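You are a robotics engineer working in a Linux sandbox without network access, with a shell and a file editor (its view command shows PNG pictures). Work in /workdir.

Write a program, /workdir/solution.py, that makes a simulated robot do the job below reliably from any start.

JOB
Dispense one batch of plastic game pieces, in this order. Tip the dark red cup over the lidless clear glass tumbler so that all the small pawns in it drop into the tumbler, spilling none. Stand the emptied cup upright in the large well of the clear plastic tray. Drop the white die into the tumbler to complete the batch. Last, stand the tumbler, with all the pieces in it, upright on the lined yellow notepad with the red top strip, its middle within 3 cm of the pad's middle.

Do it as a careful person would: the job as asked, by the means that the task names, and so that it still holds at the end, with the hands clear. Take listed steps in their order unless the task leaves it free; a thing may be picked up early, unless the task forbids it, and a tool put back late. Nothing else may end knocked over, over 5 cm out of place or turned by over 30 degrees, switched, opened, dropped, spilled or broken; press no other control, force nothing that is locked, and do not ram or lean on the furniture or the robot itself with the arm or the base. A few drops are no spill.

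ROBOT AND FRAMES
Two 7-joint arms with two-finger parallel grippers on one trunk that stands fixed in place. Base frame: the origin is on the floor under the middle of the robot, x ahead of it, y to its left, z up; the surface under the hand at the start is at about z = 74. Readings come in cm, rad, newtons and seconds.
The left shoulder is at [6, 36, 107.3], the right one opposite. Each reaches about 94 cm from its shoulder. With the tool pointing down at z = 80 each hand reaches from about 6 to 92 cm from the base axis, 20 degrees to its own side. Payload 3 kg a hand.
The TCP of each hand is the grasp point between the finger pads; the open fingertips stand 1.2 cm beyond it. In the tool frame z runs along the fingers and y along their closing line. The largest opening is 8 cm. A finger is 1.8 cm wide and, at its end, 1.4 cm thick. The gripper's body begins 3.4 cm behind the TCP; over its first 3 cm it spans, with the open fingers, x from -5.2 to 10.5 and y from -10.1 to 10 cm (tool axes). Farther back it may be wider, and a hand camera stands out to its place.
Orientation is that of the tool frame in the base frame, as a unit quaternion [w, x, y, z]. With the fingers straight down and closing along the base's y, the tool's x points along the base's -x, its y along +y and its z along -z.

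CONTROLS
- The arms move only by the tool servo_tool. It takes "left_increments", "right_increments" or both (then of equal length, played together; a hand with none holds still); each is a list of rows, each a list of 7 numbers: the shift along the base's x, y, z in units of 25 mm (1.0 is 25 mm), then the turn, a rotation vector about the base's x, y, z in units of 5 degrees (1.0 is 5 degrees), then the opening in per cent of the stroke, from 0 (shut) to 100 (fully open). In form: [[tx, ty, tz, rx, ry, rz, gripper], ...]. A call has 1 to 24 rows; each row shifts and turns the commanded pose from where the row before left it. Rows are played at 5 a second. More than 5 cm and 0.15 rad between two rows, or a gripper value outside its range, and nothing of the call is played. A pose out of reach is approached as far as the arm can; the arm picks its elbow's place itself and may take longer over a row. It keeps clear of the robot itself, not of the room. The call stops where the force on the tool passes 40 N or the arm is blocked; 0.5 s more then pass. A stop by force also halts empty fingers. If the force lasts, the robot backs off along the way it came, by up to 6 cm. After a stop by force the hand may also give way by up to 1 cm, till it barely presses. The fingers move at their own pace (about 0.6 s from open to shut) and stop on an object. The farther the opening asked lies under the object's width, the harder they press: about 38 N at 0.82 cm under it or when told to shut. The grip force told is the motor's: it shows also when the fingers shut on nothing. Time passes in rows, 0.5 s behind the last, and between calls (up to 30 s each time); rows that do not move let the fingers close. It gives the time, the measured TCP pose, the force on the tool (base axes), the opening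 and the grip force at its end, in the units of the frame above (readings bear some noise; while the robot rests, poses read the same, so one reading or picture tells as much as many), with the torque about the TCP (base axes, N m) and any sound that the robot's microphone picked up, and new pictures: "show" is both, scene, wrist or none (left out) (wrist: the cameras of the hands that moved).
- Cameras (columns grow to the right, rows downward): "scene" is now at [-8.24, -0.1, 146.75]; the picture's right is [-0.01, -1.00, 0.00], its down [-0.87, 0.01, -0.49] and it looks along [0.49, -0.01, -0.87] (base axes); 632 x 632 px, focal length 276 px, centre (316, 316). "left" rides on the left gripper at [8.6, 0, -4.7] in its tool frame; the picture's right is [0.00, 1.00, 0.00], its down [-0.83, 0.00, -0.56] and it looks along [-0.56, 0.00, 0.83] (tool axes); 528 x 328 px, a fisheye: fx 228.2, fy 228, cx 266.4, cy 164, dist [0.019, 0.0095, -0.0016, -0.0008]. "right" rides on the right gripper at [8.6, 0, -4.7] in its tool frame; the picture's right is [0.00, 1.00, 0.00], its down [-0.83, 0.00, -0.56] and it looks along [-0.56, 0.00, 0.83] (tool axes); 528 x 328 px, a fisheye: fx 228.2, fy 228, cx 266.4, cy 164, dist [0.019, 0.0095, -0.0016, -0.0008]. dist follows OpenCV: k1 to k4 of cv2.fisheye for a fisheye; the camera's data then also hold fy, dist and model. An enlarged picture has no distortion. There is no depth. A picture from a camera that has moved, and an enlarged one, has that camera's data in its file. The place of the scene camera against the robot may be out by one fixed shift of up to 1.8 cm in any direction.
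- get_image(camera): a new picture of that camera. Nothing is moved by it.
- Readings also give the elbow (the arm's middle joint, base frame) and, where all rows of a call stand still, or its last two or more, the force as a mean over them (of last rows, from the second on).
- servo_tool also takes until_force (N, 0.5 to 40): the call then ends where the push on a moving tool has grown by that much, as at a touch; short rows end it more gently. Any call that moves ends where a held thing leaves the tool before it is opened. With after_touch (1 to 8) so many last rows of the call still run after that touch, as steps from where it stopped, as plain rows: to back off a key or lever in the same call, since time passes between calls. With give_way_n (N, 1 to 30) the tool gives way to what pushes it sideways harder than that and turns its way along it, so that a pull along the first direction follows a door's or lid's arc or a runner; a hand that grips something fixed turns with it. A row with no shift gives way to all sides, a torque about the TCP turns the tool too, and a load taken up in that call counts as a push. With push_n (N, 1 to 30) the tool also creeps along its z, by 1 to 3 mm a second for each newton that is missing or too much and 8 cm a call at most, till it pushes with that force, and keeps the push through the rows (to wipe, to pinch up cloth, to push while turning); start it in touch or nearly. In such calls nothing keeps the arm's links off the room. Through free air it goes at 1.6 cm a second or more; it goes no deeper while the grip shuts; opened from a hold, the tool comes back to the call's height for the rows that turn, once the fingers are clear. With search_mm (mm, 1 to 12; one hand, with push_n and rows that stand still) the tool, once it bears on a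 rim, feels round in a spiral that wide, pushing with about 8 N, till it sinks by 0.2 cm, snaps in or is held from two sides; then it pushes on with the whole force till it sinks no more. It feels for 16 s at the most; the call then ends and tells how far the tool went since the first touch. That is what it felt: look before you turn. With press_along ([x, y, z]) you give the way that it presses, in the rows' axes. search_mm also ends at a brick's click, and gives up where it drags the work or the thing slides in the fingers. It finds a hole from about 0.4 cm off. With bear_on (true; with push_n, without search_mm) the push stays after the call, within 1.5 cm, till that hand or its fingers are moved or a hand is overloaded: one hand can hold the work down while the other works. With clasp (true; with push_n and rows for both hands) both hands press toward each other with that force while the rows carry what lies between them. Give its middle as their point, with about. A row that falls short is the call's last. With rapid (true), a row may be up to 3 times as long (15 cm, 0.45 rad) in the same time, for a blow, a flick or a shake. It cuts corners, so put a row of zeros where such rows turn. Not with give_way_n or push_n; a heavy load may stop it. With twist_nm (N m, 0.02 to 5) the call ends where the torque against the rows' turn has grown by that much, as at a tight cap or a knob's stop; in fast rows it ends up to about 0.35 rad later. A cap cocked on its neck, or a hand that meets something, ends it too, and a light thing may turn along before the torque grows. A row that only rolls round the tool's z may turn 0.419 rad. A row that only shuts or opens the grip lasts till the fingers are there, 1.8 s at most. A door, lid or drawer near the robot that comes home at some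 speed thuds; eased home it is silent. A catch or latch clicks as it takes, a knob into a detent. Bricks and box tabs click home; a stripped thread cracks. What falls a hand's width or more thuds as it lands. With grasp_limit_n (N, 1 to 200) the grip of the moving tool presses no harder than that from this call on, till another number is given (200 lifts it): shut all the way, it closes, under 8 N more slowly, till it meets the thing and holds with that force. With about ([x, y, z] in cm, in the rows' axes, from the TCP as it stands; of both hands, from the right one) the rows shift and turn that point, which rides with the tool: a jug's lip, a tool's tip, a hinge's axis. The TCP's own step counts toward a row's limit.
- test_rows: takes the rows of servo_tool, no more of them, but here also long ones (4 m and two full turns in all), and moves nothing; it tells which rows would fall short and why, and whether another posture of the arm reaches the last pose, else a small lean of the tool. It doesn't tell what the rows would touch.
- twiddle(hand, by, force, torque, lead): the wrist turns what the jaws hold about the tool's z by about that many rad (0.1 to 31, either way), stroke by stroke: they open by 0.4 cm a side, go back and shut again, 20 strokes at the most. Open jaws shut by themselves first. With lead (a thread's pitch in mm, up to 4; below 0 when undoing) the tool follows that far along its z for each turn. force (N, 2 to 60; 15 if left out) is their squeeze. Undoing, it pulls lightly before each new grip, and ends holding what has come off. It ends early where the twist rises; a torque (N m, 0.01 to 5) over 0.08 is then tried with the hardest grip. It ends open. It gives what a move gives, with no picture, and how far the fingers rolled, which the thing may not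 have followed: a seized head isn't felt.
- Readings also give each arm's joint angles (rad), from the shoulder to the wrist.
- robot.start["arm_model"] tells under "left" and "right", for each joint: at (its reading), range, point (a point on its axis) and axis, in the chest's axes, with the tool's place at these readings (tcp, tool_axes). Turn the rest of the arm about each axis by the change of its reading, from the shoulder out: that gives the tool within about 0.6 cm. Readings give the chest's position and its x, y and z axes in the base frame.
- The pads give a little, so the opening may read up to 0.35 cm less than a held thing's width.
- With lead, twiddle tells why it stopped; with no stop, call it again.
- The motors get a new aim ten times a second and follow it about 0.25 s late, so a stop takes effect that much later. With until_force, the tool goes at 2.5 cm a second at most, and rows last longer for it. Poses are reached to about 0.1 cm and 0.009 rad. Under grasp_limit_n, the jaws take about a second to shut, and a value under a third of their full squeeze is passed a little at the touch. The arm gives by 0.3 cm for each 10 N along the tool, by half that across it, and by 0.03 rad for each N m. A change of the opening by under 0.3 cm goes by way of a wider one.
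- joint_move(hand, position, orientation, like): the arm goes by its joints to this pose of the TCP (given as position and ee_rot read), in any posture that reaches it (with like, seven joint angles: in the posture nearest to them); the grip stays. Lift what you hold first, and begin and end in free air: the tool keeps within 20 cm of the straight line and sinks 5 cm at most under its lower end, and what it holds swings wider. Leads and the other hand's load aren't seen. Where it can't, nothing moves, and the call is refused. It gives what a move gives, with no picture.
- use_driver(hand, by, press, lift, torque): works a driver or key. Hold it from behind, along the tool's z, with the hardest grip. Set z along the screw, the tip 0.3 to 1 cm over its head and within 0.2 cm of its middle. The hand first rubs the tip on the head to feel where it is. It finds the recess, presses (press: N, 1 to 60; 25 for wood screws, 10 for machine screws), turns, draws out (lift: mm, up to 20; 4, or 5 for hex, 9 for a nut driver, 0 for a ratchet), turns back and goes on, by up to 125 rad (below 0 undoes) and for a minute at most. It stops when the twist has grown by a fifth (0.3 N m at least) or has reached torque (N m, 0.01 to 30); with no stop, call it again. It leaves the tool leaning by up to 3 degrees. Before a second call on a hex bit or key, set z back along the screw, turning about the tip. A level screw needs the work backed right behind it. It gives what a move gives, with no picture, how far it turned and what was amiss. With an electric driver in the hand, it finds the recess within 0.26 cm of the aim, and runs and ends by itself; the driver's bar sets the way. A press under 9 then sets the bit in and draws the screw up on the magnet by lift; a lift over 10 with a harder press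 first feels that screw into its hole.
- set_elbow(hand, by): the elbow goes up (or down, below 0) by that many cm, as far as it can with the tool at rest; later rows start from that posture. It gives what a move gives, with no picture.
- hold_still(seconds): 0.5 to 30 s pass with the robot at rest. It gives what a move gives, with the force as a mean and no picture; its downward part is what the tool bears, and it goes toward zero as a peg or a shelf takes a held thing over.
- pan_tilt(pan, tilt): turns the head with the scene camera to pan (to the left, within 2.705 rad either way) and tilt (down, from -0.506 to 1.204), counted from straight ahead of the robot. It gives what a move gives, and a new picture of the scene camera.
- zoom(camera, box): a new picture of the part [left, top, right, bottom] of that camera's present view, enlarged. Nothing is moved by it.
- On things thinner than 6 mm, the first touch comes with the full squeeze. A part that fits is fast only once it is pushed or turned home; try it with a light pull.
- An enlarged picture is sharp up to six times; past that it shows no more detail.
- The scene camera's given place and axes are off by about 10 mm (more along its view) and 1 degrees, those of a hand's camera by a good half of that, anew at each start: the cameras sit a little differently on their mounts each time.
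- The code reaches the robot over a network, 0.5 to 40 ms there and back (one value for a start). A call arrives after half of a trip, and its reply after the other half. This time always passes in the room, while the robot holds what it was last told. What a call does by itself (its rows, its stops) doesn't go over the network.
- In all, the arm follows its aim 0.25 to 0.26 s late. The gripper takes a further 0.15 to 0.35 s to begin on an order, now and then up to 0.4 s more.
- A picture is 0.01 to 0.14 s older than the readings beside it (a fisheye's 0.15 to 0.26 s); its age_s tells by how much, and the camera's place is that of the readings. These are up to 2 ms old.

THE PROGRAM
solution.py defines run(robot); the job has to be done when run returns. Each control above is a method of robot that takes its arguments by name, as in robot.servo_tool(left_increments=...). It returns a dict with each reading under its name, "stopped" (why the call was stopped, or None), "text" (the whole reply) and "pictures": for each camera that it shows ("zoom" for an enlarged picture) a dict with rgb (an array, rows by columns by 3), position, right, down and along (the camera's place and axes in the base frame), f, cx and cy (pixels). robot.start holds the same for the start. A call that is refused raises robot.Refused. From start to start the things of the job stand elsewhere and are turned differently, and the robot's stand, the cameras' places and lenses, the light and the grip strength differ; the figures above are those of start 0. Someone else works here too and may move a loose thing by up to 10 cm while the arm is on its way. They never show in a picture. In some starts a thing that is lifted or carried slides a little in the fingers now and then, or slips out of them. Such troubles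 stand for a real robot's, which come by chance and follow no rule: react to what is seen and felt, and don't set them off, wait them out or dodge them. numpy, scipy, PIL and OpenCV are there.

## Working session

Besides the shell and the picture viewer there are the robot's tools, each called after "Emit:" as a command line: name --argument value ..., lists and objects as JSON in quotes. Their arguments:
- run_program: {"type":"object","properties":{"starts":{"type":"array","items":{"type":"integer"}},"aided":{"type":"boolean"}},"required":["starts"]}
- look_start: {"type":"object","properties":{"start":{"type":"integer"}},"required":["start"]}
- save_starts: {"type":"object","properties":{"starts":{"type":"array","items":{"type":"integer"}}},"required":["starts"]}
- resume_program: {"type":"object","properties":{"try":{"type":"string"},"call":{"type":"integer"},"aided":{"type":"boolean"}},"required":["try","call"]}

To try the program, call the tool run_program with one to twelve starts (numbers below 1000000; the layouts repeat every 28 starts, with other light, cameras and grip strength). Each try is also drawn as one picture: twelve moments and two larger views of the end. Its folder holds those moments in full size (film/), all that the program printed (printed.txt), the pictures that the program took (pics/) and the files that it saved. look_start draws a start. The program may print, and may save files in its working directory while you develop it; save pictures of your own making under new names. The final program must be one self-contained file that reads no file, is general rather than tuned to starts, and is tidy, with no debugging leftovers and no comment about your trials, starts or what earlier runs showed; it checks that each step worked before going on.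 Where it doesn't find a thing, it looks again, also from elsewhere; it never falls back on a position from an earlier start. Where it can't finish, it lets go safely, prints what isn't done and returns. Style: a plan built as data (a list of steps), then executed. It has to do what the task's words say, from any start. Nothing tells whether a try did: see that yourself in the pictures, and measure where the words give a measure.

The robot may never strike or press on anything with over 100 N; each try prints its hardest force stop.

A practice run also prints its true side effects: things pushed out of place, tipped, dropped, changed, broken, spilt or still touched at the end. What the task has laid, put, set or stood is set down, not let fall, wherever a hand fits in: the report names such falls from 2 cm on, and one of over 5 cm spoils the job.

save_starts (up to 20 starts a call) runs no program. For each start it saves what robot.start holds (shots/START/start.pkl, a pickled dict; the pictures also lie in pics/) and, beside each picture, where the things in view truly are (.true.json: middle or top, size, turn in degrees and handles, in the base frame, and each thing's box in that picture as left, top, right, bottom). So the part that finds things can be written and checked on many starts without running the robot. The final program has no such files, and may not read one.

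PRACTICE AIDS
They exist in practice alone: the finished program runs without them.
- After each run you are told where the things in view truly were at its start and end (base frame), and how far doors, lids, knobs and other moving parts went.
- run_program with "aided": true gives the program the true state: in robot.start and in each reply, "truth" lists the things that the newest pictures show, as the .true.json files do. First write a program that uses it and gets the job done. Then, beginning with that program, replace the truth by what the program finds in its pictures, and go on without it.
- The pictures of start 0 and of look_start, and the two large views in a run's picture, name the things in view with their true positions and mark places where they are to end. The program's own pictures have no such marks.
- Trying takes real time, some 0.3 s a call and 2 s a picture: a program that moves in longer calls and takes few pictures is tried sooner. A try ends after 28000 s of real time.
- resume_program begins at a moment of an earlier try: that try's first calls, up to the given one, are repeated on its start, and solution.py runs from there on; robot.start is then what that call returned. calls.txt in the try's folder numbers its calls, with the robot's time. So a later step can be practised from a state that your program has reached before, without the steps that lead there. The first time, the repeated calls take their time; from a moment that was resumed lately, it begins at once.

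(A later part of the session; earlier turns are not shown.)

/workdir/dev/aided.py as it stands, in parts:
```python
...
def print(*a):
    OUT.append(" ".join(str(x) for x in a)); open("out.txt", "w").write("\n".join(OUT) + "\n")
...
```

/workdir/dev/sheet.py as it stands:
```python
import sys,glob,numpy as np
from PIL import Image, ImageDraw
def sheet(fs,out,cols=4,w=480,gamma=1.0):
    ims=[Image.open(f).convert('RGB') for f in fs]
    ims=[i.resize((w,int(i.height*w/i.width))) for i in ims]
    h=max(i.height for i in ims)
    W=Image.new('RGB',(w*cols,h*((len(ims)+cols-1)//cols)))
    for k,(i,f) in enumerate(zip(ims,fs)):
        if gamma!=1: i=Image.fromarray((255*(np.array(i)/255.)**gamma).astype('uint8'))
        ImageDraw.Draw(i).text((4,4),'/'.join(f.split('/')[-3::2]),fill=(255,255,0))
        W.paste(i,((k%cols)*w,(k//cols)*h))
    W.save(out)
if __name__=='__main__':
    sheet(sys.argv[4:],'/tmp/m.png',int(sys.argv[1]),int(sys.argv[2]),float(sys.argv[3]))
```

Emit:
run_program --starts '[29,31,32,33,34,35,36,37,38,40,41,42]' --aided true

```text
start 29: the program ran to its end; ended at 171 s after 121 calls; force stops 0; side effects: none; picture: runs/007_start29/film.png
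truly, at the start (base frame, cm): dice cup middle [42.0, -17.0, 77.8], turned -90.0 degrees; tumbler middle [45.3, 5.7, 78.6], turned 163.0 degrees; green pawn middle [40.9, -16.7, 74.9], turned -18.0 degrees; yellow pawn middle [42.1, -16.0, 74.9], turned -95.0 degrees; red pawn middle [43.1, -16.8, 74.9], turned 1.0 degrees; large tray well top [74.0, -3.1, 74.3], turned -85.0 degrees; die middle [39.2, -43.0, 74.6], turned -1.0 degrees; notepad middle [42.9, 23.2, 74.4], turned 157.0 degrees; game box lid middle [69.9, -28.4, 77.7], turned to -0.0 degrees (shut 0.0, open 150.0); game box middle [70.5, -28.5, 75.8], turned -97.0 degrees
truly, at the end (base frame, cm): dice cup middle [74.0, -3.2, 78.2], turned 133.0 degrees; tumbler middle [43.2, 23.6, 79.4], turned 162.0 degrees; green pawn middle [42.1, 22.1, 76.5], turned 41.0 degrees; yellow pawn middle [44.5, 23.6, 76.5], turned -151.0 degrees; red pawn middle [44.7, 25.1, 76.5], turned 57.0 degrees; large tray well top [74.0, -3.1, 74.3], turned -85.0 degrees; die middle [43.1, 24.6, 76.6], turned 28.0 degrees; notepad middle [42.9, 23.2, 74.4], turned 157.0 degrees; sponge middle [62.0, 45.0, 75.6]; game box lid middle [69.9, -28.4, 77.7], turned to -0.0 degrees (shut 0.0, open 150.0); game box middle [70.5, -28.5, 75.8], turned -97.0 degrees; clear game tray middle [69.0, -3.5, 75.3], turned -85.0 degrees; jar lid middle [86.0, 18.0, 84.4], turned -90.0 degrees
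truly, parts that move: game box lid turns from 0 (shut) to 150 (open) degrees: -0 at the start, -0 to -0 on the way, -0 at the end; dial turns from 0 (shut) to 355 (open) degrees: 0 at the start, 0 to 0 on the way, 0 at the end

start 31: the program ran to its end; ended at 168 s after 121 calls; force stops 0; side effects: none; picture: runs/007_start31/film.png
truly, at the start (base frame, cm): dice cup middle [47.0, -17.0, 77.8], turned -90.0 degrees; tumbler middle [43.9, -2.0, 78.6], turned 166.0 degrees; yellow pawn middle [47.1, -16.0, 74.9], turned -95.0 degrees; red pawn middle [48.1, -16.8, 74.9], turned 1.0 degrees; large tray well top [79.0, -3.1, 74.3], turned -85.0 degrees; die middle [43.8, -39.7, 74.6], turned -133.0 degrees; notepad middle [50.4, 35.2, 74.4], turned 24.0 degrees; game box lid middle [74.9, -28.4, 77.7], turned to -0.0 degrees (shut 0.0, open 150.0)
truly, at the end (base frame, cm): dice cup middle [79.2, -3.0, 78.2], turned 135.0 degrees; tumbler middle [50.5, 35.7, 79.4], turned 168.0 degrees; green pawn middle [48.7, 36.2, 76.5], turned 132.0 degrees; yellow pawn middle [52.6, 35.2, 77.3], turned 50.0 degrees; red pawn middle [51.6, 36.9, 76.5], turned -115.0 degrees; large tray well top [79.0, -3.1, 74.3], turned -85.0 degrees; die middle [50.6, 35.9, 76.6], turned -126.0 degrees; notepad middle [50.4, 35.2, 74.4], turned 24.0 degrees; sponge middle [67.0, 45.0, 75.6]; game box lid middle [74.9, -28.4, 77.7], turned to -0.0 degrees (shut 0.0, open 150.0); game box middle [75.5, -28.5, 75.8], turned -97.0 degrees; clear game tray middle [74.0, -3.5, 75.3], turned -85.0 degrees; pencil middle [90.0, 34.0, 74.4], turned -6.0 degrees
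truly, parts that move: game box lid turns from 0 (shut) to 150 (open) degrees: -0 at the start, -0 to -0 on the way, -0 at the end; dial turns from 0 (shut) to 355 (open) degrees: 0 at the start, 0 to 0 on the way, 0 at the end

start 32: the program ran to its end; ended at 166 s after 121 calls; force stops 0; side effects: none; picture: runs/007_start32/film.png
truly, at the start (base frame, cm): dice cup middle [47.0, -17.0, 77.8], turned -90.0 degrees; tumbler middle [48.8, 2.4, 78.6], turned 60.0 degrees; green pawn middle [45.9, -16.7, 74.9], turned -18.0 degrees; yellow pawn middle [47.1, -16.0, 74.9], turned -95.0 degrees; red pawn middle [48.1, -16.8, 74.9], turned 1.0 degrees; large tray well top [79.0, -3.1, 74.3], turned -85.0 degrees; die middle [46.6, -35.8, 74.6], turned 140.0 degrees; notepad middle [44.5, 24.4, 74.4], turned 58.0 degrees
truly, at the end (base frame, cm): dice cup middle [78.8, -3.1, 78.2], turned 134.0 degrees; tumbler middle [44.8, 24.9, 79.4], turned 59.0 degrees; green pawn middle [46.4, 23.4, 76.5], turned 135.0 degrees; yellow pawn middle [44.5, 23.6, 77.3], turned 82.0 degrees; red pawn middle [44.9, 24.7, 76.5], turned 28.0 degrees; large tray well top [79.0, -3.1, 74.3], turned -85.0 degrees; die middle [42.6, 25.0, 76.6], turned -122.0 degrees; notepad middle [44.5, 24.4, 74.4], turned 58.0 degrees; sponge middle [67.0, 45.0, 75.6]; game box lid middle [74.9, -28.4, 77.7], turned to -0.0 degrees (shut 0.0, open 150.0); game box middle [75.5, -28.5, 75.8], turned -97.0 degrees; clear game tray middle [74.0, -3.5, 75.3], turned -85.0 degrees
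truly, parts that move: game box lid turns from 0 (shut) to 150 (open) degrees: -0 at the start, -0 to -0 on the way, -0 at the end; dial turns from 0 (shut) to 355 (open) degrees: 0 at the start, 0 to 0 on the way, 0 at the end

start 33: the program ran to its end; ended at 172 s after 121 calls; force stops 0; side effects: none; picture: runs/007_start33/film.png
truly, at the start (base frame, cm): dice cup middle [42.0, -12.0, 77.8], turned -90.0 degrees; tumbler middle [40.5, 13.1, 78.6], turned -39.0 degrees; green pawn middle [40.9, -11.7, 74.9], turned -18.0 degrees; yellow pawn middle [42.1, -11.0, 74.9], turned -95.0 degrees; red pawn middle [43.1, -11.8, 74.9], turned 1.0 degrees; large tray well top [74.0, 1.9, 74.3], turned -85.0 degrees; die middle [32.1, -37.7, 74.6], turned -178.0 degrees; notepad middle [47.5, 37.9, 74.4], turned 31.0 degrees; jar lid middle [86.0, 23.0, 84.4], turned -90.0 degrees
truly, at the end (base frame, cm): dice cup middle [73.7, 1.8, 78.2], turned 130.0 degrees; tumbler middle [47.7, 38.4, 79.4], turned -40.0 degrees; green pawn middle [48.2, 39.0, 76.9], turned -169.0 degrees; yellow pawn middle [46.6, 40.4, 76.5], turned 104.0 degrees; red pawn middle [47.9, 38.4, 76.5], turned 119.0 degrees; large tray well top [74.0, 1.9, 74.3], turned -85.0 degrees; die middle [47.9, 37.1, 76.6], turned -127.0 degrees; notepad middle [47.5, 37.9, 74.4], turned 31.0 degrees; sponge middle [62.0, 50.0, 75.6]; game box lid middle [69.9, -23.4, 77.7], turned to -0.0 degrees (shut 0.0, open 150.0); game box middle [70.5, -23.5, 75.8], turned -97.0 degrees; clear game tray middle [69.0, 1.5, 75.3], turned -85.0 degrees; pencil middle [85.0, 39.0, 74.4], turned -6.0 degrees; jar lid middle [86.0, 23.0, 84.4], turned -90.0 degrees
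truly, parts that move: game box lid turns from 0 (shut) to 150 (open) degrees: -0 at the start, -0 to -0 on the way, -0 at the end; dial turns from 0 (shut) to 355 (open) degrees: 0 at the start, 0 to 0 on the way, 0 at the end

start 34: the program ran to its end; ended at 175 s after 123 calls; force stops 0; side effects: none; picture: runs/007_start34/film.png
truly, at the start (base frame, cm): dice cup middle [47.0, -12.0, 77.8], turned -90.0 degrees; tumbler middle [40.1, -1.2, 78.6], turned -170.0 degrees; green pawn middle [45.9, -11.7, 74.9], turned -18.0 degrees; yellow pawn middle [47.1, -11.0, 74.9], turned -95.0 degrees; large tray well top [79.0, 1.9, 74.3], turned -85.0 degrees; die middle [56.2, -29.0, 74.6], turned -108.0 degrees; notepad middle [37.1, 37.5, 74.4], turned -174.0 degrees; game box lid middle [74.9, -23.4, 77.7], turned to -0.0 degrees (shut 0.0, open 150.0); game box middle [75.5, -23.5, 75.8], turned -97.0 degrees; jar lid middle [91.0, 23.0, 84.4], turned -90.0 degrees
truly, at the end (base frame, cm): dice cup middle [79.0, 2.0, 78.2], turned 132.0 degrees; tumbler middle [37.3, 38.0, 79.4], turned -168.0 degrees; green pawn middle [34.9, 38.9, 77.3], turned 41.0 degrees; yellow pawn middle [36.2, 38.5, 76.5], turned -164.0 degrees; red pawn middle [37.9, 38.5, 76.5], turned 33.0 degrees; large tray well top [79.0, 1.9, 74.3], turned -85.0 degrees; die middle [36.8, 35.6, 76.6], turned -15.0 degrees; notepad middle [37.1, 37.5, 74.4], turned -174.0 degrees; sponge middle [67.0, 50.0, 75.6]; game box lid middle [74.9, -23.4, 77.7], turned to -0.0 degrees (shut 0.0, open 150.0); game box middle [75.5, -23.5, 75.8], turned -97.0 degrees; clear game tray middle [74.0, 1.5, 75.3], turned -85.0 degrees
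truly, parts that move: game box lid turns from 0 (shut) to 150 (open) degrees: -0 at the start, -0 to -0 on the way, -0 at the end; dial turns from 0 (shut) to 355 (open) degrees: 0 at the start, 0 to 0 on the way, 0 at the end

start 35: the program ran to its end; ended at 177 s after 124 calls; force stops 0; side effects: none; picture: runs/007_start35/film.png
truly, at the start (base frame, cm): dice cup middle [47.0, -12.0, 77.8], turned -90.0 degrees; tumbler middle [39.6, 12.0, 78.6], turned -152.0 degrees; green pawn middle [45.9, -11.7, 74.9], turned -18.0 degrees; yellow pawn middle [47.1, -11.0, 74.9], turned -95.0 degrees; red pawn middle [48.1, -11.8, 74.9], turned 1.0 degrees; large tray well top [79.0, 1.9, 74.3], turned -85.0 degrees; die middle [39.0, -40.8, 74.6], turned -40.0 degrees; notepad middle [54.2, 29.5, 74.4], turned -177.0 degrees; jar lid middle [91.0, 23.0, 84.4], turned -90.0 degrees
truly, at the end (base frame, cm): dice cup middle [79.0, 1.9, 78.2], turned 132.0 degrees; tumbler middle [54.4, 29.9, 79.4], turned -152.0 degrees; green pawn middle [52.9, 30.8, 76.8], turned -107.0 degrees; yellow pawn middle [56.0, 29.0, 76.5], turned -44.0 degrees; red pawn middle [54.0, 31.7, 76.5], turned 10.0 degrees; large tray well top [79.0, 1.9, 74.3], turned -85.0 degrees; die middle [53.3, 29.6, 76.6], turned 16.0 degrees; notepad middle [54.2, 29.5, 74.4], turned -177.0 degrees; sponge middle [67.0, 50.0, 75.6]; game box lid middle [74.9, -23.4, 77.7], turned to -0.0 degrees (shut 0.0, open 150.0); jar lid middle [91.0, 23.0, 84.4], turned -90.0 degrees; game box middle [75.5, -23.5, 75.8], turned -97.0 degrees; token jar middle [91.0, 23.0, 79.4], turned -90.0 degrees; pencil middle [90.0, 39.0, 74.4], turned -6.0 degrees; clear game tray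 middle [74.0, 1.5, 75.3], turned -85.0 degrees
truly, parts that move: game box lid turns from 0 (shut) to 150 (open) degrees: -0 at the start, -0 to -0 on the way, -0 at the end; dial turns from 0 (shut) to 355 (open) degrees: 0 at the start, 0 to 0 on the way, 0 at the end

start 36: the program ran to its end; ended at 166 s after 121 calls; force stops 0; side effects: none; picture: runs/007_start36/film.png
truly, at the start (base frame, cm): dice cup middle [37.0, -12.0, 77.8], turned -90.0 degrees; tumbler middle [32.5, 3.7, 78.6], turned 71.0 degrees; green pawn middle [35.9, -11.7, 74.9], turned -18.0 degrees; yellow pawn middle [37.1, -11.0, 74.9], turned -95.0 degrees; red pawn middle [38.1, -11.8, 74.9], turned 1.0 degrees; large tray well top [69.0, 1.9, 74.3], turned -85.0 degrees; die middle [30.2, -6.4, 74.6], turned -73.0 degrees; notepad middle [41.7, 22.9, 74.4], turned -67.0 degrees; game box lid middle [64.9, -23.4, 77.7], turned to -0.0 degrees (shut 0.0, open 150.0); jar lid middle [81.0, 23.0, 84.4], turned -90.0 degrees; game box middle [65.5, -23.5, 75.8], turned -97.0 degrees
truly, at the end (base frame, cm): dice cup middle [69.3, 1.8, 78.2], turned 125.0 degrees; tumbler middle [41.8, 23.3, 79.4], turned 66.0 degrees; green pawn middle [40.4, 22.4, 76.5], turned 71.0 degrees; yellow pawn middle [42.2, 23.0, 76.5], turned 50.0 degrees; red pawn middle [39.4, 23.7, 76.5], turned -2.0 degrees; large tray well top [69.0, 1.9, 74.3], turned -85.0 degrees; die middle [40.7, 24.9, 76.6], turned -133.0 degrees; notepad middle [41.7, 22.9, 74.4], turned -67.0 degrees; game box lid middle [64.9, -23.4, 77.7], turned to -0.0 degrees (shut 0.0, open 150.0); game box middle [65.5, -23.5, 75.8], turned -97.0 degrees; sponge middle [57.0, 50.0, 75.6];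 clear game tray middle [64.0, 1.5, 75.3], turned -85.0 degrees; jar lid middle [81.0, 23.0, 84.4], turned -90.0 degrees; token jar middle [81.0, 23.0, 79.4], turned -90.0 degrees; pencil middle [80.0, 39.0, 74.4], turned -6.0 degrees
truly, parts that move: game box lid turns from 0 (shut) to 150 (open) degrees: -0 at the start, -0 to -0 on the way, -0 at the end; dial turns from 0 (shut) to 355 (open) degrees: 0 at the start, 0 to 0 on the way, 0 at the end

start 37: the program ran to its end; ended at 171 s after 122 calls; force stops 0; side effects: none; picture: runs/007_start37/film.png
truly, at the start (base frame, cm): dice cup middle [42.0, -12.0, 77.8], turned -90.0 degrees; tumbler middle [33.4, 14.2, 78.6], turned 13.0 degrees; green pawn middle [40.9, -11.7, 74.9], turned -18.0 degrees; yellow pawn middle [42.1, -11.0, 74.9], turned -95.0 degrees; red pawn middle [43.1, -11.8, 74.9], turned 1.0 degrees; large tray well top [74.0, 1.9, 74.3], turned -85.0 degrees; die middle [44.6, -25.8, 74.6], turned -99.0 degrees; notepad middle [44.1, 32.2, 74.4], turned 139.0 degrees; jar lid middle [86.0, 23.0, 84.4], turned -90.0 degrees; game box lid middle [69.9, -23.4, 77.7], turned to -0.0 degrees (shut 0.0, open 150.0); game box middle [70.5, -23.5, 75.8], turned -97.0 degrees; token jar middle [86.0, 23.0, 79.4], turned -90.0 degrees; sponge middle [62.0, 50.0, 75.6]; clear game tray middle [69.0, 1.5, 75.3], turned -85.0 degrees
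truly, at the end (base frame, cm): dice cup middle [74.1, 2.0, 78.2], turned 129.0 degrees; tumbler middle [44.2, 32.6, 79.4], turned 6.0 degrees; green pawn middle [45.6, 30.6, 76.5], turned -50.0 degrees; yellow pawn middle [42.9, 32.9, 76.5], turned 89.0 degrees; red pawn middle [42.3, 32.4, 76.9], turned 162.0 degrees; large tray well top [74.0, 1.9, 74.3], turned -85.0 degrees; die middle [43.5, 30.9, 76.6], turned -115.0 degrees; notepad middle [44.1, 32.2, 74.4], turned 139.0 degrees; sponge middle [62.0, 50.0, 75.6]; game box lid middle [69.9, -23.4, 77.7], turned to -0.0 degrees (shut 0.0, open 150.0); game box middle [70.5, -23.5, 75.8], turned -97.0 degrees; clear game tray middle [69.0, 1.5, 75.3], turned -85.0 degrees; jar lid middle [86.0, 23.0, 84.4], turned -90.0 degrees
truly, parts that move: game box lid turns from 0 (shut) to 150 (open) degrees: -0 at the start, -0 to -0 on the way, -0 at the end; dial turns from 0 (shut) to 355 (open) degrees: 0 at the start, 0 to 0 on the way, 0 at the end

start 38: the program ran to its end; ended at 166 s after 122 calls; force stops 0; side effects: none; picture: runs/007_start38/film.png
truly, at the start (base frame, cm): dice cup middle [42.0, -7.0, 77.8], turned -90.0 degrees; tumbler middle [32.3, 4.3, 78.6], turned 81.0 degrees; green pawn middle [40.9, -6.7, 74.9], turned -18.0 degrees; yellow pawn middle [42.1, -6.0, 74.9], turned -95.0 degrees; red pawn middle [43.1, -6.8, 74.9], turned 1.0 degrees; large tray well top [74.0, 6.9, 74.3], turned -85.0 degrees; die middle [50.0, -1.3, 74.6], turned -98.0 degrees; notepad middle [35.3, 26.5, 74.4], turned 45.0 degrees; game box lid middle [69.9, -18.4, 77.7], turned to -0.0 degrees (shut 0.0, open 150.0); game box middle [70.5, -18.5, 75.8], turned -97.0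 degrees
truly, at the end (base frame, cm): dice cup middle [73.9, 6.6, 78.2], turned 127.0 degrees; tumbler middle [35.6, 26.9, 79.4], turned 77.0 degrees; green pawn middle [36.3, 28.9, 76.5], turned -105.0 degrees; yellow pawn middle [34.1, 27.6, 76.5], turned -80.0 degrees; red pawn middle [33.3, 26.0, 76.5], turned 7.0 degrees; large tray well top [74.0, 6.9, 74.3], turned -85.0 degrees; die middle [35.3, 27.5, 76.6], turned 23.0 degrees; notepad middle [35.3, 26.5, 74.4], turned 45.0 degrees; game box lid middle [69.9, -18.4, 77.7], turned to -0.0 degrees (shut 0.0, open 150.0); game box middle [70.5, -18.5, 75.8], turned -97.0 degrees; sponge middle [62.0, 55.0, 75.6]; clear game tray middle [69.0, 6.5, 75.3], turned -85.0 degrees
truly, parts that move: game box lid turns from 0 (shut) to 150 (open) degrees: -0 at the start, -0 to -0 on the way, -0 at the end; dial turns from 0 (shut) to 355 (open) degrees: 0 at the start, 0 to 0 on the way, 0 at the end

start 40: the program ran to its end; ended at 167 s after 122 calls; force stops 0; side effects: none; picture: runs/007_start40/film.png
truly, at the start (base frame, cm): dice cup middle [37.0, -12.0, 77.8], turned -90.0 degrees; tumbler middle [29.3, 2.3, 78.6], turned -72.0 degrees; green pawn middle [35.9, -11.7, 74.9], turned -18.0 degrees; yellow pawn middle [37.1, -11.0, 74.9], turned -95.0 degrees; red pawn middle [38.1, -11.8, 74.9], turned 1.0 degrees; large tray well top [69.0, 1.9, 74.3], turned -85.0 degrees; die middle [25.9, -11.0, 74.6], turned -141.0 degrees; notepad middle [43.0, 22.5, 74.4], turned 15.0 degrees; game box lid middle [64.9, -23.4, 77.7], turned to -0.0 degrees (shut 0.0, open 150.0); game box middle [65.5, -23.5, 75.8], turned -97.0 degrees; jar lid middle [81.0, 23.0, 84.4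], turned -90.0 degrees; clear game tray middle [64.0, 1.5, 75.3], turned -85.0 degrees
truly, at the end (base frame, cm): dice cup middle [68.9, 1.6, 78.2], turned 125.0 degrees; tumbler middle [43.3, 22.9, 79.4], turned -72.0 degrees; green pawn middle [41.2, 23.3, 76.5], turned -20.0 degrees; yellow pawn middle [44.0, 24.5, 76.5], turned 124.0 degrees; red pawn middle [42.1, 25.1, 76.5], turned 16.0 degrees; large tray well top [69.0, 1.9, 74.3], turned -85.0 degrees; die middle [44.8, 23.4, 76.6], turned -57.0 degrees; notepad middle [43.0, 22.5, 74.4], turned 15.0 degrees; game box lid middle [64.9, -23.4, 77.7], turned to -0.0 degrees (shut 0.0, open 150.0); game box middle [65.5, -23.5, 75.8], turned -97.0 degrees; sponge middle [57.0, 50.0, 75.6]; clear game tray middle [64.0, 1.5, 75.3], turned -85.0 degrees; jar lid middle [81.0, 23.0, 84.4], turned -90.0 degrees; token jar middle [81.0, 23.0, 79.4], turned -90.0 degrees; pencil middle [80.0, 39.0, 74.4], turned -6.0 degrees
truly, parts that move: game box lid turns from 0 (shut) to 150 (open) degrees: -0 at the start, -0 to -0 on the way, -0 at the end; dial turns from 0 (shut) to 355 (open) degrees: 0 at the start, 0 to 0 on the way, 0 at the end

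start 41: the program ran to its end; ended at 170 s after 121 calls; force stops 0; side effects: none; picture: runs/007_start41/film.png
truly, at the start (base frame, cm): dice cup middle [47.0, -7.0, 77.8], turned -90.0 degrees; tumbler middle [44.1, 11.3, 78.6], turned 111.0 degrees; green pawn middle [45.9, -6.7, 74.9], turned -18.0 degrees; yellow pawn middle [47.1, -6.0, 74.9], turned -95.0 degrees; red pawn middle [48.1, -6.8, 74.9], turned 1.0 degrees; large tray well top [79.0, 6.9, 74.3], turned -85.0 degrees; die middle [53.4, -34.7, 74.6], turned -61.0 degrees; notepad middle [57.8, 33.4, 74.4], turned 134.0 degrees; game box lid middle [74.9, -18.4, 77.7], turned to -0.0 degrees (shut 0.0, open 150.0)
truly, at the end (base frame, cm): dice cup middle [78.7, 6.7, 78.2], turned 125.0 degrees; tumbler middle [57.9, 33.8, 79.4], turned 107.0 degrees; green pawn middle [58.4, 31.5, 76.5], turned -119.0 degrees; yellow pawn middle [56.8, 34.5, 76.5], turned 18.0 degrees; red pawn middle [55.5, 33.8, 76.5], turned -72.0 degrees; large tray well top [79.0, 6.9, 74.3], turned -85.0 degrees; die middle [59.4, 32.9, 76.6], turned 83.0 degrees; notepad middle [57.8, 33.4, 74.4], turned 134.0 degrees; sponge middle [67.0, 55.0, 75.6]; jar lid middle [91.0, 28.0, 84.4], turned -90.0 degrees; game box lid middle [74.9, -18.4, 77.7], turned to -0.0 degrees (shut 0.0, open 150.0); token jar middle [91.0, 28.0, 79.4], turned -90.0 degrees; pencil middle [90.0, 44.0, 74.4], turned -6.0 degrees; game box middle [75.5, -18.5, 75.8], turned -97.0 degrees; clear game tray middle [74.0, 6.5, 75.3], turned -85.0 degrees
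truly, parts that move: game box lid turns from 0 (shut) to 150 (open) degrees: -0 at the start, -0 to -0 on the way, -0 at the end; dial turns from 0 (shut) to 355 (open) degrees: 0 at the start, 0 to 0 on the way, 0 at the end

start 42: the program ran to its end; ended at 171 s after 122 calls; force stops 0; side effects: none; picture: runs/007_start42/film.png
truly, at the start (base frame, cm): dice cup middle [42.0, -17.0, 77.8], turned -90.0 degrees; tumbler middle [33.3, 5.5, 78.6], turned -73.0 degrees; green pawn middle [40.9, -16.7, 74.9], turned -18.0 degrees; yellow pawn middle [42.1, -16.0, 74.9], turned -95.0 degrees; large tray well top [74.0, -3.1, 74.3], turned -85.0 degrees; die middle [30.4, -20.6, 74.6], turned -138.0 degrees; notepad middle [48.7, 22.5, 74.4], turned -120.0 degrees; jar lid middle [86.0, 18.0, 84.4], turned -90.0 degrees; game box lid middle [69.9, -28.4, 77.7], turned to -0.0 degrees (shut 0.0, open 150.0); token jar middle [86.0, 18.0, 79.4], turned -90.0 degrees; game box middle [70.5, -28.5, 75.8], turned -97.0 degrees; clear game tray middle [69.0, -3.5, 75.3], turned -85.0 degrees
truly, at the end (base frame, cm): dice cup middle [74.0, -3.2, 78.2], turned 133.0 degrees; tumbler middle [48.9, 22.7, 79.4], turned -73.0 degrees; green pawn middle [51.2, 21.8, 76.5], turned 164.0 degrees; yellow pawn middle [50.1, 23.2, 76.5], turned 20.0 degrees; red pawn middle [48.1, 23.7, 76.5], turned -118.0 degrees; large tray well top [74.0, -3.1, 74.3], turned -85.0 degrees; die middle [48.4, 21.6, 76.6], turned -144.0 degrees; notepad middle [48.7, 22.5, 74.4], turned -120.0 degrees; sponge middle [62.0, 45.0, 75.6]; game box lid middle [69.9, -28.4, 77.7], turned to -0.0 degrees (shut 0.0, open 150.0); game box middle [70.5, -28.5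, 75.8], turned -97.0 degrees; jar lid middle [86.0, 18.0, 84.4], turned -90.0 degrees; clear game tray middle [69.0, -3.5, 75.3], turned -85.0 degrees; token jar middle [86.0, 18.0, 79.4], turned -90.0 degrees; pencil middle [85.0, 34.0, 74.4], turned -6.0 degrees
truly, parts that move: game box lid turns from 0 (shut) to 150 (open) degrees: -0 at the start, -0 to -0 on the way, -0 at the end; dial turns from 0 (shut) to 355 (open) degrees: 0 at the start, 0 to 0 on the way, 0 at the end
```

```bash
cd /workdir; for d in runs/007_start*; do echo == $d; grep -E "no:|off by|note:|STOP" $d/out.txt | grep -v "as much as was asked" | cut -c1-170 ; grep "in hand dice" $d/out.txt | cut -c24-50 | tr -s ' ' | tr '\n' '|'; echo; grep -E "in hand (tum|die)" $d/out.txt | cut -c15-58 | tr -s ' '| tr '\n' '|'; echo; done
```

```text
== runs/007_start29
[-1.63 0.03 1.69] tilt 0 |[-1.08 -0.03 1.36] tilt 66|[-1.13 0.03 1.32] tilt 12|[-1.17 0.02 1.37] tilt 66|[-1.09 -0.03 1.34] tilt 2 |[-1.09 0.02 1.33] tilt 1 |
die [ 0.11 -0.01 0.66] tilt 0 w 1.22 F 28.9|die [ 0.1 -0.07 0.61] tilt 1 w 1.22 F 29.3|tumbler [-0.03 -3.45 2.78] tilt 4 w 0.51 F |tumbler [ 0. -3.46 2.72] tilt 3 w 0.51 F |
== runs/007_start31
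   note: heard: thud
[-1.75 0. 1.58] tilt 0 |[-1.14 -0.07 1.34] tilt 64|[-1.21 -0.05 1.28] tilt 12|[-1.15 -0.12 1.34] tilt 64|[-1.2 -0.11 1.3 ] tilt 2 |[-1.11 -0.07 1.33] tilt 2 |
die [-0.12 -0.01 0.78] tilt 0 w 1.24 F 35.8|die [-0.08 -0.07 0.82] tilt 0 w 1.24 F 36.5|tumbler [ 0.02 -3.53 2.8 ] tilt 4 w 0.48 F |tumbler [ 0.01 -3.51 2.79] tilt 3 w 0.49 F |
== runs/007_start32
[-1.56 0.02 1.39] tilt 0 |[-1.58 0.02 1.32] tilt 65|[-1.59 0.07 1.3 ] tilt 12|[-1.6 0. 1.4] tilt 65 w |[-1.61 -0.02 1.27] tilt 0 |[-1.67 0.02 1.31] tilt 0 |
die [0.06 0.05 0.84] tilt 0 w 1.19 F 45.0 [ |die [ 0.07 -0.09 0.77] tilt 1 w 1.19 F 45.2|tumbler [-0.02 -3.44 2.66] tilt 4 w 0.48 F |tumbler [-0.02 -3.46 2.73] tilt 3 w 0.48 F |
== runs/007_start33
   note: heard: thud
   off by 0.5132250968142541
[-1.62 -0.02 1.33] tilt 0 |[-1.66 0.07 1.28] tilt 65|[-1.64 -0.01 1.3 ] tilt 12|[-1.67 -0.01 1.33] tilt 65|[-1.61 -0.05 1.32] tilt 1 |[-1.73 -0. 1.31] tilt 0 |
die [-0. -0.01 0.82] tilt 0 w 1.21 F 33.4|die [-0.05 0.02 0.79] tilt 0 w 1.21 F 32.9|tumbler [-0.02 -3.45 2.89] tilt 4 w 0.35 F |tumbler [ 0.01 -3.49 2.72] tilt 3 w 0.35 F |
== runs/007_start34
[-1.63 -0.05 1.38] tilt 0 |[-1.66 -0.01 1.4 ] tilt 65|[-1.63 -0.01 1.43] tilt 12|[-1.62 0.07 1.41] tilt 65|[-1.68 -0.02 1.44] tilt 1 |[-1.58 0.07 1.39] tilt 0 |
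die [-0.07 -0.02 0.76] tilt 0 w 1.25 F 22.2|die [-0.04 -0.03 0.73] tilt 0 w 1.25 F 21.4|tumbler [ 0.03 -3.44 2.76] tilt 4 w 0.5 F 2|tumbler [ 0.04 -3.46 2.79] tilt 3 w 0.5 F 2|
== runs/007_start35
   note: heard: thud
[-1.8 -0.02 1.56] tilt 0 |[-1.74 0.02 1.6 ] tilt 65|[-1.74 -0.02 1.55] tilt 12|[-1.79 0.03 1.63] tilt 65|[-1.72 0.03 1.56] tilt 0 |[-1.75 0.03 1.58] tilt 0 |
die [0.14 0.01 0.74] tilt 1 w 1.24 F 35.1 [-|die [ 0.12 -0.01 0.73] tilt 1 w 1.24 F 34.8|tumbler [ 0.02 -3.5 2.82] tilt 4 w 0.33 F |tumbler [ 0.05 -3.47 2.85] tilt 3 w 0.33 F |
== runs/007_start36
[-1.78 -0.02 1.55] tilt 0 |[-1.73 -0.03 1.51] tilt 65|[-1.84 -0.03 1.56] tilt 12|[-1.49 0.03 1.5 ] tilt 63|[-1.21 0.06 1.44] tilt 4 |[-1.27 0. 1.42] tilt 4 |
die [0.03 0.08 1.08] tilt 0 w 1.22 F 23.1 [ |die [-0.02 0.03 1.1 ] tilt 19 w 1.22 F 22.|tumbler [-0.02 -3.51 2.83] tilt 4 w 0.4 F 2|tumbler [ 0.04 -3.48 3.18] tilt 3 w 0.33 F |
== runs/007_start37
   note: heard: thud
[-1.77 0.02 1.56] tilt 1 |[-1.63 -0.05 1.58] tilt 65|[-1.66 0.01 1.51] tilt 12|[-1.72 -0.03 1.56] tilt 65|[-1.67 -0.03 1.64] tilt 0 |[-1.63 0.01 1.6 ] tilt 0 |
die [ 0. -0.02 0.69] tilt 1 w 1.21 F 24.7|die [-0.05 0.01 0.73] tilt 1 w 1.21 F 25.0|tumbler [ 0.03 -3.46 2.66] tilt 4 w 0.44 F |tumbler [-0.07 -3.56 3.78] tilt 3 w 0.37 F |
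== runs/007_start38
[-1.66 -0.03 1.37] tilt 1 |[-1.67 0.04 1.33] tilt 65|[-1.62 0.01 1.38] tilt 12|[-1.63 0.06 1.38] tilt 65|[-1.57 0.1 1.29] tilt 3 |[-1.54 0.14 1.24] tilt 2 |
die [-0.11 0.05 0.6 ] tilt 0 w 1.24 F 31.6|die [-0.21 0.02 0.56] tilt 0 w 1.23 F 31.3|tumbler [ 0. -3.45 2.69] tilt 4 w 0.49 F |tumbler [-0.01 -3.5 2.75] tilt 3 w 0.46 F |
== runs/007_start40
   note: heard: thud, thud
[-1.54 -0.01 1.25] tilt 0 |[-1.45 0.09 1.14] tilt 64|[-1.42 0.18 1.15] tilt 12|[-1.39 0.16 1.24] tilt 65|[-1.43 0.14 1.19] tilt 3 |[-1.36 0.13 1.13] tilt 3 |
die [-0.03 0.08 0.62] tilt 0 w 1.23 F 34.1|die [ 0.02 -0.04 0.6 ] tilt 0 w 1.23 F 33.8|tumbler [ 0.05 -3.58 2.89] tilt 4 w 0.43 F |tumbler [ 0.04 -3.46 2.77] tilt 3 w 0.42 F |
== runs/007_start41
[-1.75 -0.08 1.46] tilt 1 |[-1.71 0.13 1.18] tilt 65|[-1.67 0.15 1.22] tilt 12|[-1.77 0.1 1.26] tilt 65|[-1.79 0.11 1.15] tilt 2 |[-1.66 0.13 1.21] tilt 2 |
die [0.06 0.05 0.88] tilt 0 w 1.2 F 41.7 [ 0|die [ 0.02 -0.05 0.82] tilt 0 w 1.2 F 42.4 |tumbler [ 0.04 -3.48 2.86] tilt 4 w 0.39 F |tumbler [ 0.01 -3.46 2.85] tilt 3 w 0.39 F |
== runs/007_start42
[-1.8 0.06 1.58] tilt 0 |[-1.73 -0. 1.52] tilt 65|[-1.77 -0. 1.54] tilt 12|[-1.78 -0.06 1.55] tilt 65|[-1.75 -0.01 1.6 ] tilt 1 |[-1.72 0. 1.53] tilt 0 |
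die [ 0.13 -0.01 0.77] tilt 0 w 1.21 F 28.6|die [ 0.08 -0. 0.86] tilt 1 w 1.21 F 29.3|tumbler [ 0.02 -3.51 2.78] tilt 4 w 0.47 F |tumbler [ 0.03 -3.51 2.73] tilt 3 w 0.47 F |
```

```bash
cd /workdir; cat > dev/lg.py <<'E'
import pickle,cv2,glob,numpy as np
def load(d):
    L=pickle.load(open(d+'/log.pkl','rb'))
    for e in L: e['pic']['rgb']=cv2.imdecode(e['pic']['rgb'],1)
    return L
RUNS=sorted(glob.glob('/workdir/runs/006_*')+glob.glob('/workdir/runs/007_*'))
E
python3 - <<'E'
import sys; sys.path.insert(0,'dev')
from lg import *
for d in RUNS:
    L=pickle.load(open(d+'/log.pkl','rb'))
    prev={};out=[]
    for e in L:
        for n in ['die','tumbler','notepad','large tray well','dice cup']:
            if n in e['truth']:
                c=e['truth'][n]['c']
                if n in prev and np.linalg.norm(c-prev[n])>0.25 and not (n=='dice cup' and e['tag'] in('lifted','over','poured','back','high tray','above tray','placed')) and not (n=='die' and e['tag'] in ('die lifted','over','dropped','lifted','overpad','end')) and not (n=='tumbler' and e['tag'] in ('lifted','overpad','end')): out.append((e['tag'],n,(c-prev[n]).round(1).tolist()))
                prev[n]=c
    print(d[-8:],out)
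print([(i,e['tag'],e['cam']) for i,e in enumerate(L)])
E
python3 dev/sheet.py 4 470 1 $(ls runs/007_start36/pics/*.png | sort | sed -n '5,20p')
```

```text
_start11 []
_start17 []
6_start2 []
_start21 []
_start22 []
_start27 []
_start29 []
_start31 []
_start32 []
_start33 []
_start34 []
_start35 []
_start36 []
_start37 []
_start38 []
_start40 []
_start41 []
_start42 []
[(0, 'start', 'left'), (1, 'start', 'right'), (2, 'start', 'scene'), (3, 'cal', 'left'), (4, 'cal', 'left'), (5, 'cal', 'left'), (6, 'scene', 'scene'), (7, 'tile', 'scene'), (8, 'tile', 'scene'), (9, 'tile', 'scene'), (10, 'tile', 'scene'), (11, 'tile', 'scene'), (12, 'die', 'scene'), (13, 'cal', 'right'), (14, 'cal', 'right'), (15, 'cal', 'right'), (16, 'cal', 'right'), (17, 'pre', 'right'), (18, 'at', 'right'), (19, 'lifted', 'right'), (20, 'over', 'right'), (21, 'poured', 'right'), (22, 'back', 'right'), (23, 'high tray', 'right'), (24, 'above tray', 'right'), (25, 'placed', 'right'), (26, 'die?', 'scene'), (27, 'diepre', 'right'), (28, 'diepre', 'right'), (29, 'dieat', 'right'), (30, 'die lifted', 'right'), (31, 'over', 'right'), (32, 'dropped', 'right'), (33, 'dropped', 'right'), (34, 'glass?', 'scene'), (35, 'pre', 'left'), (36, 'at', 'left'), (37, 'lifted', 'left'), (38, 'overpad', 'left'), (39, 'end', 'left'), (40, 'end', 'left')]
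```

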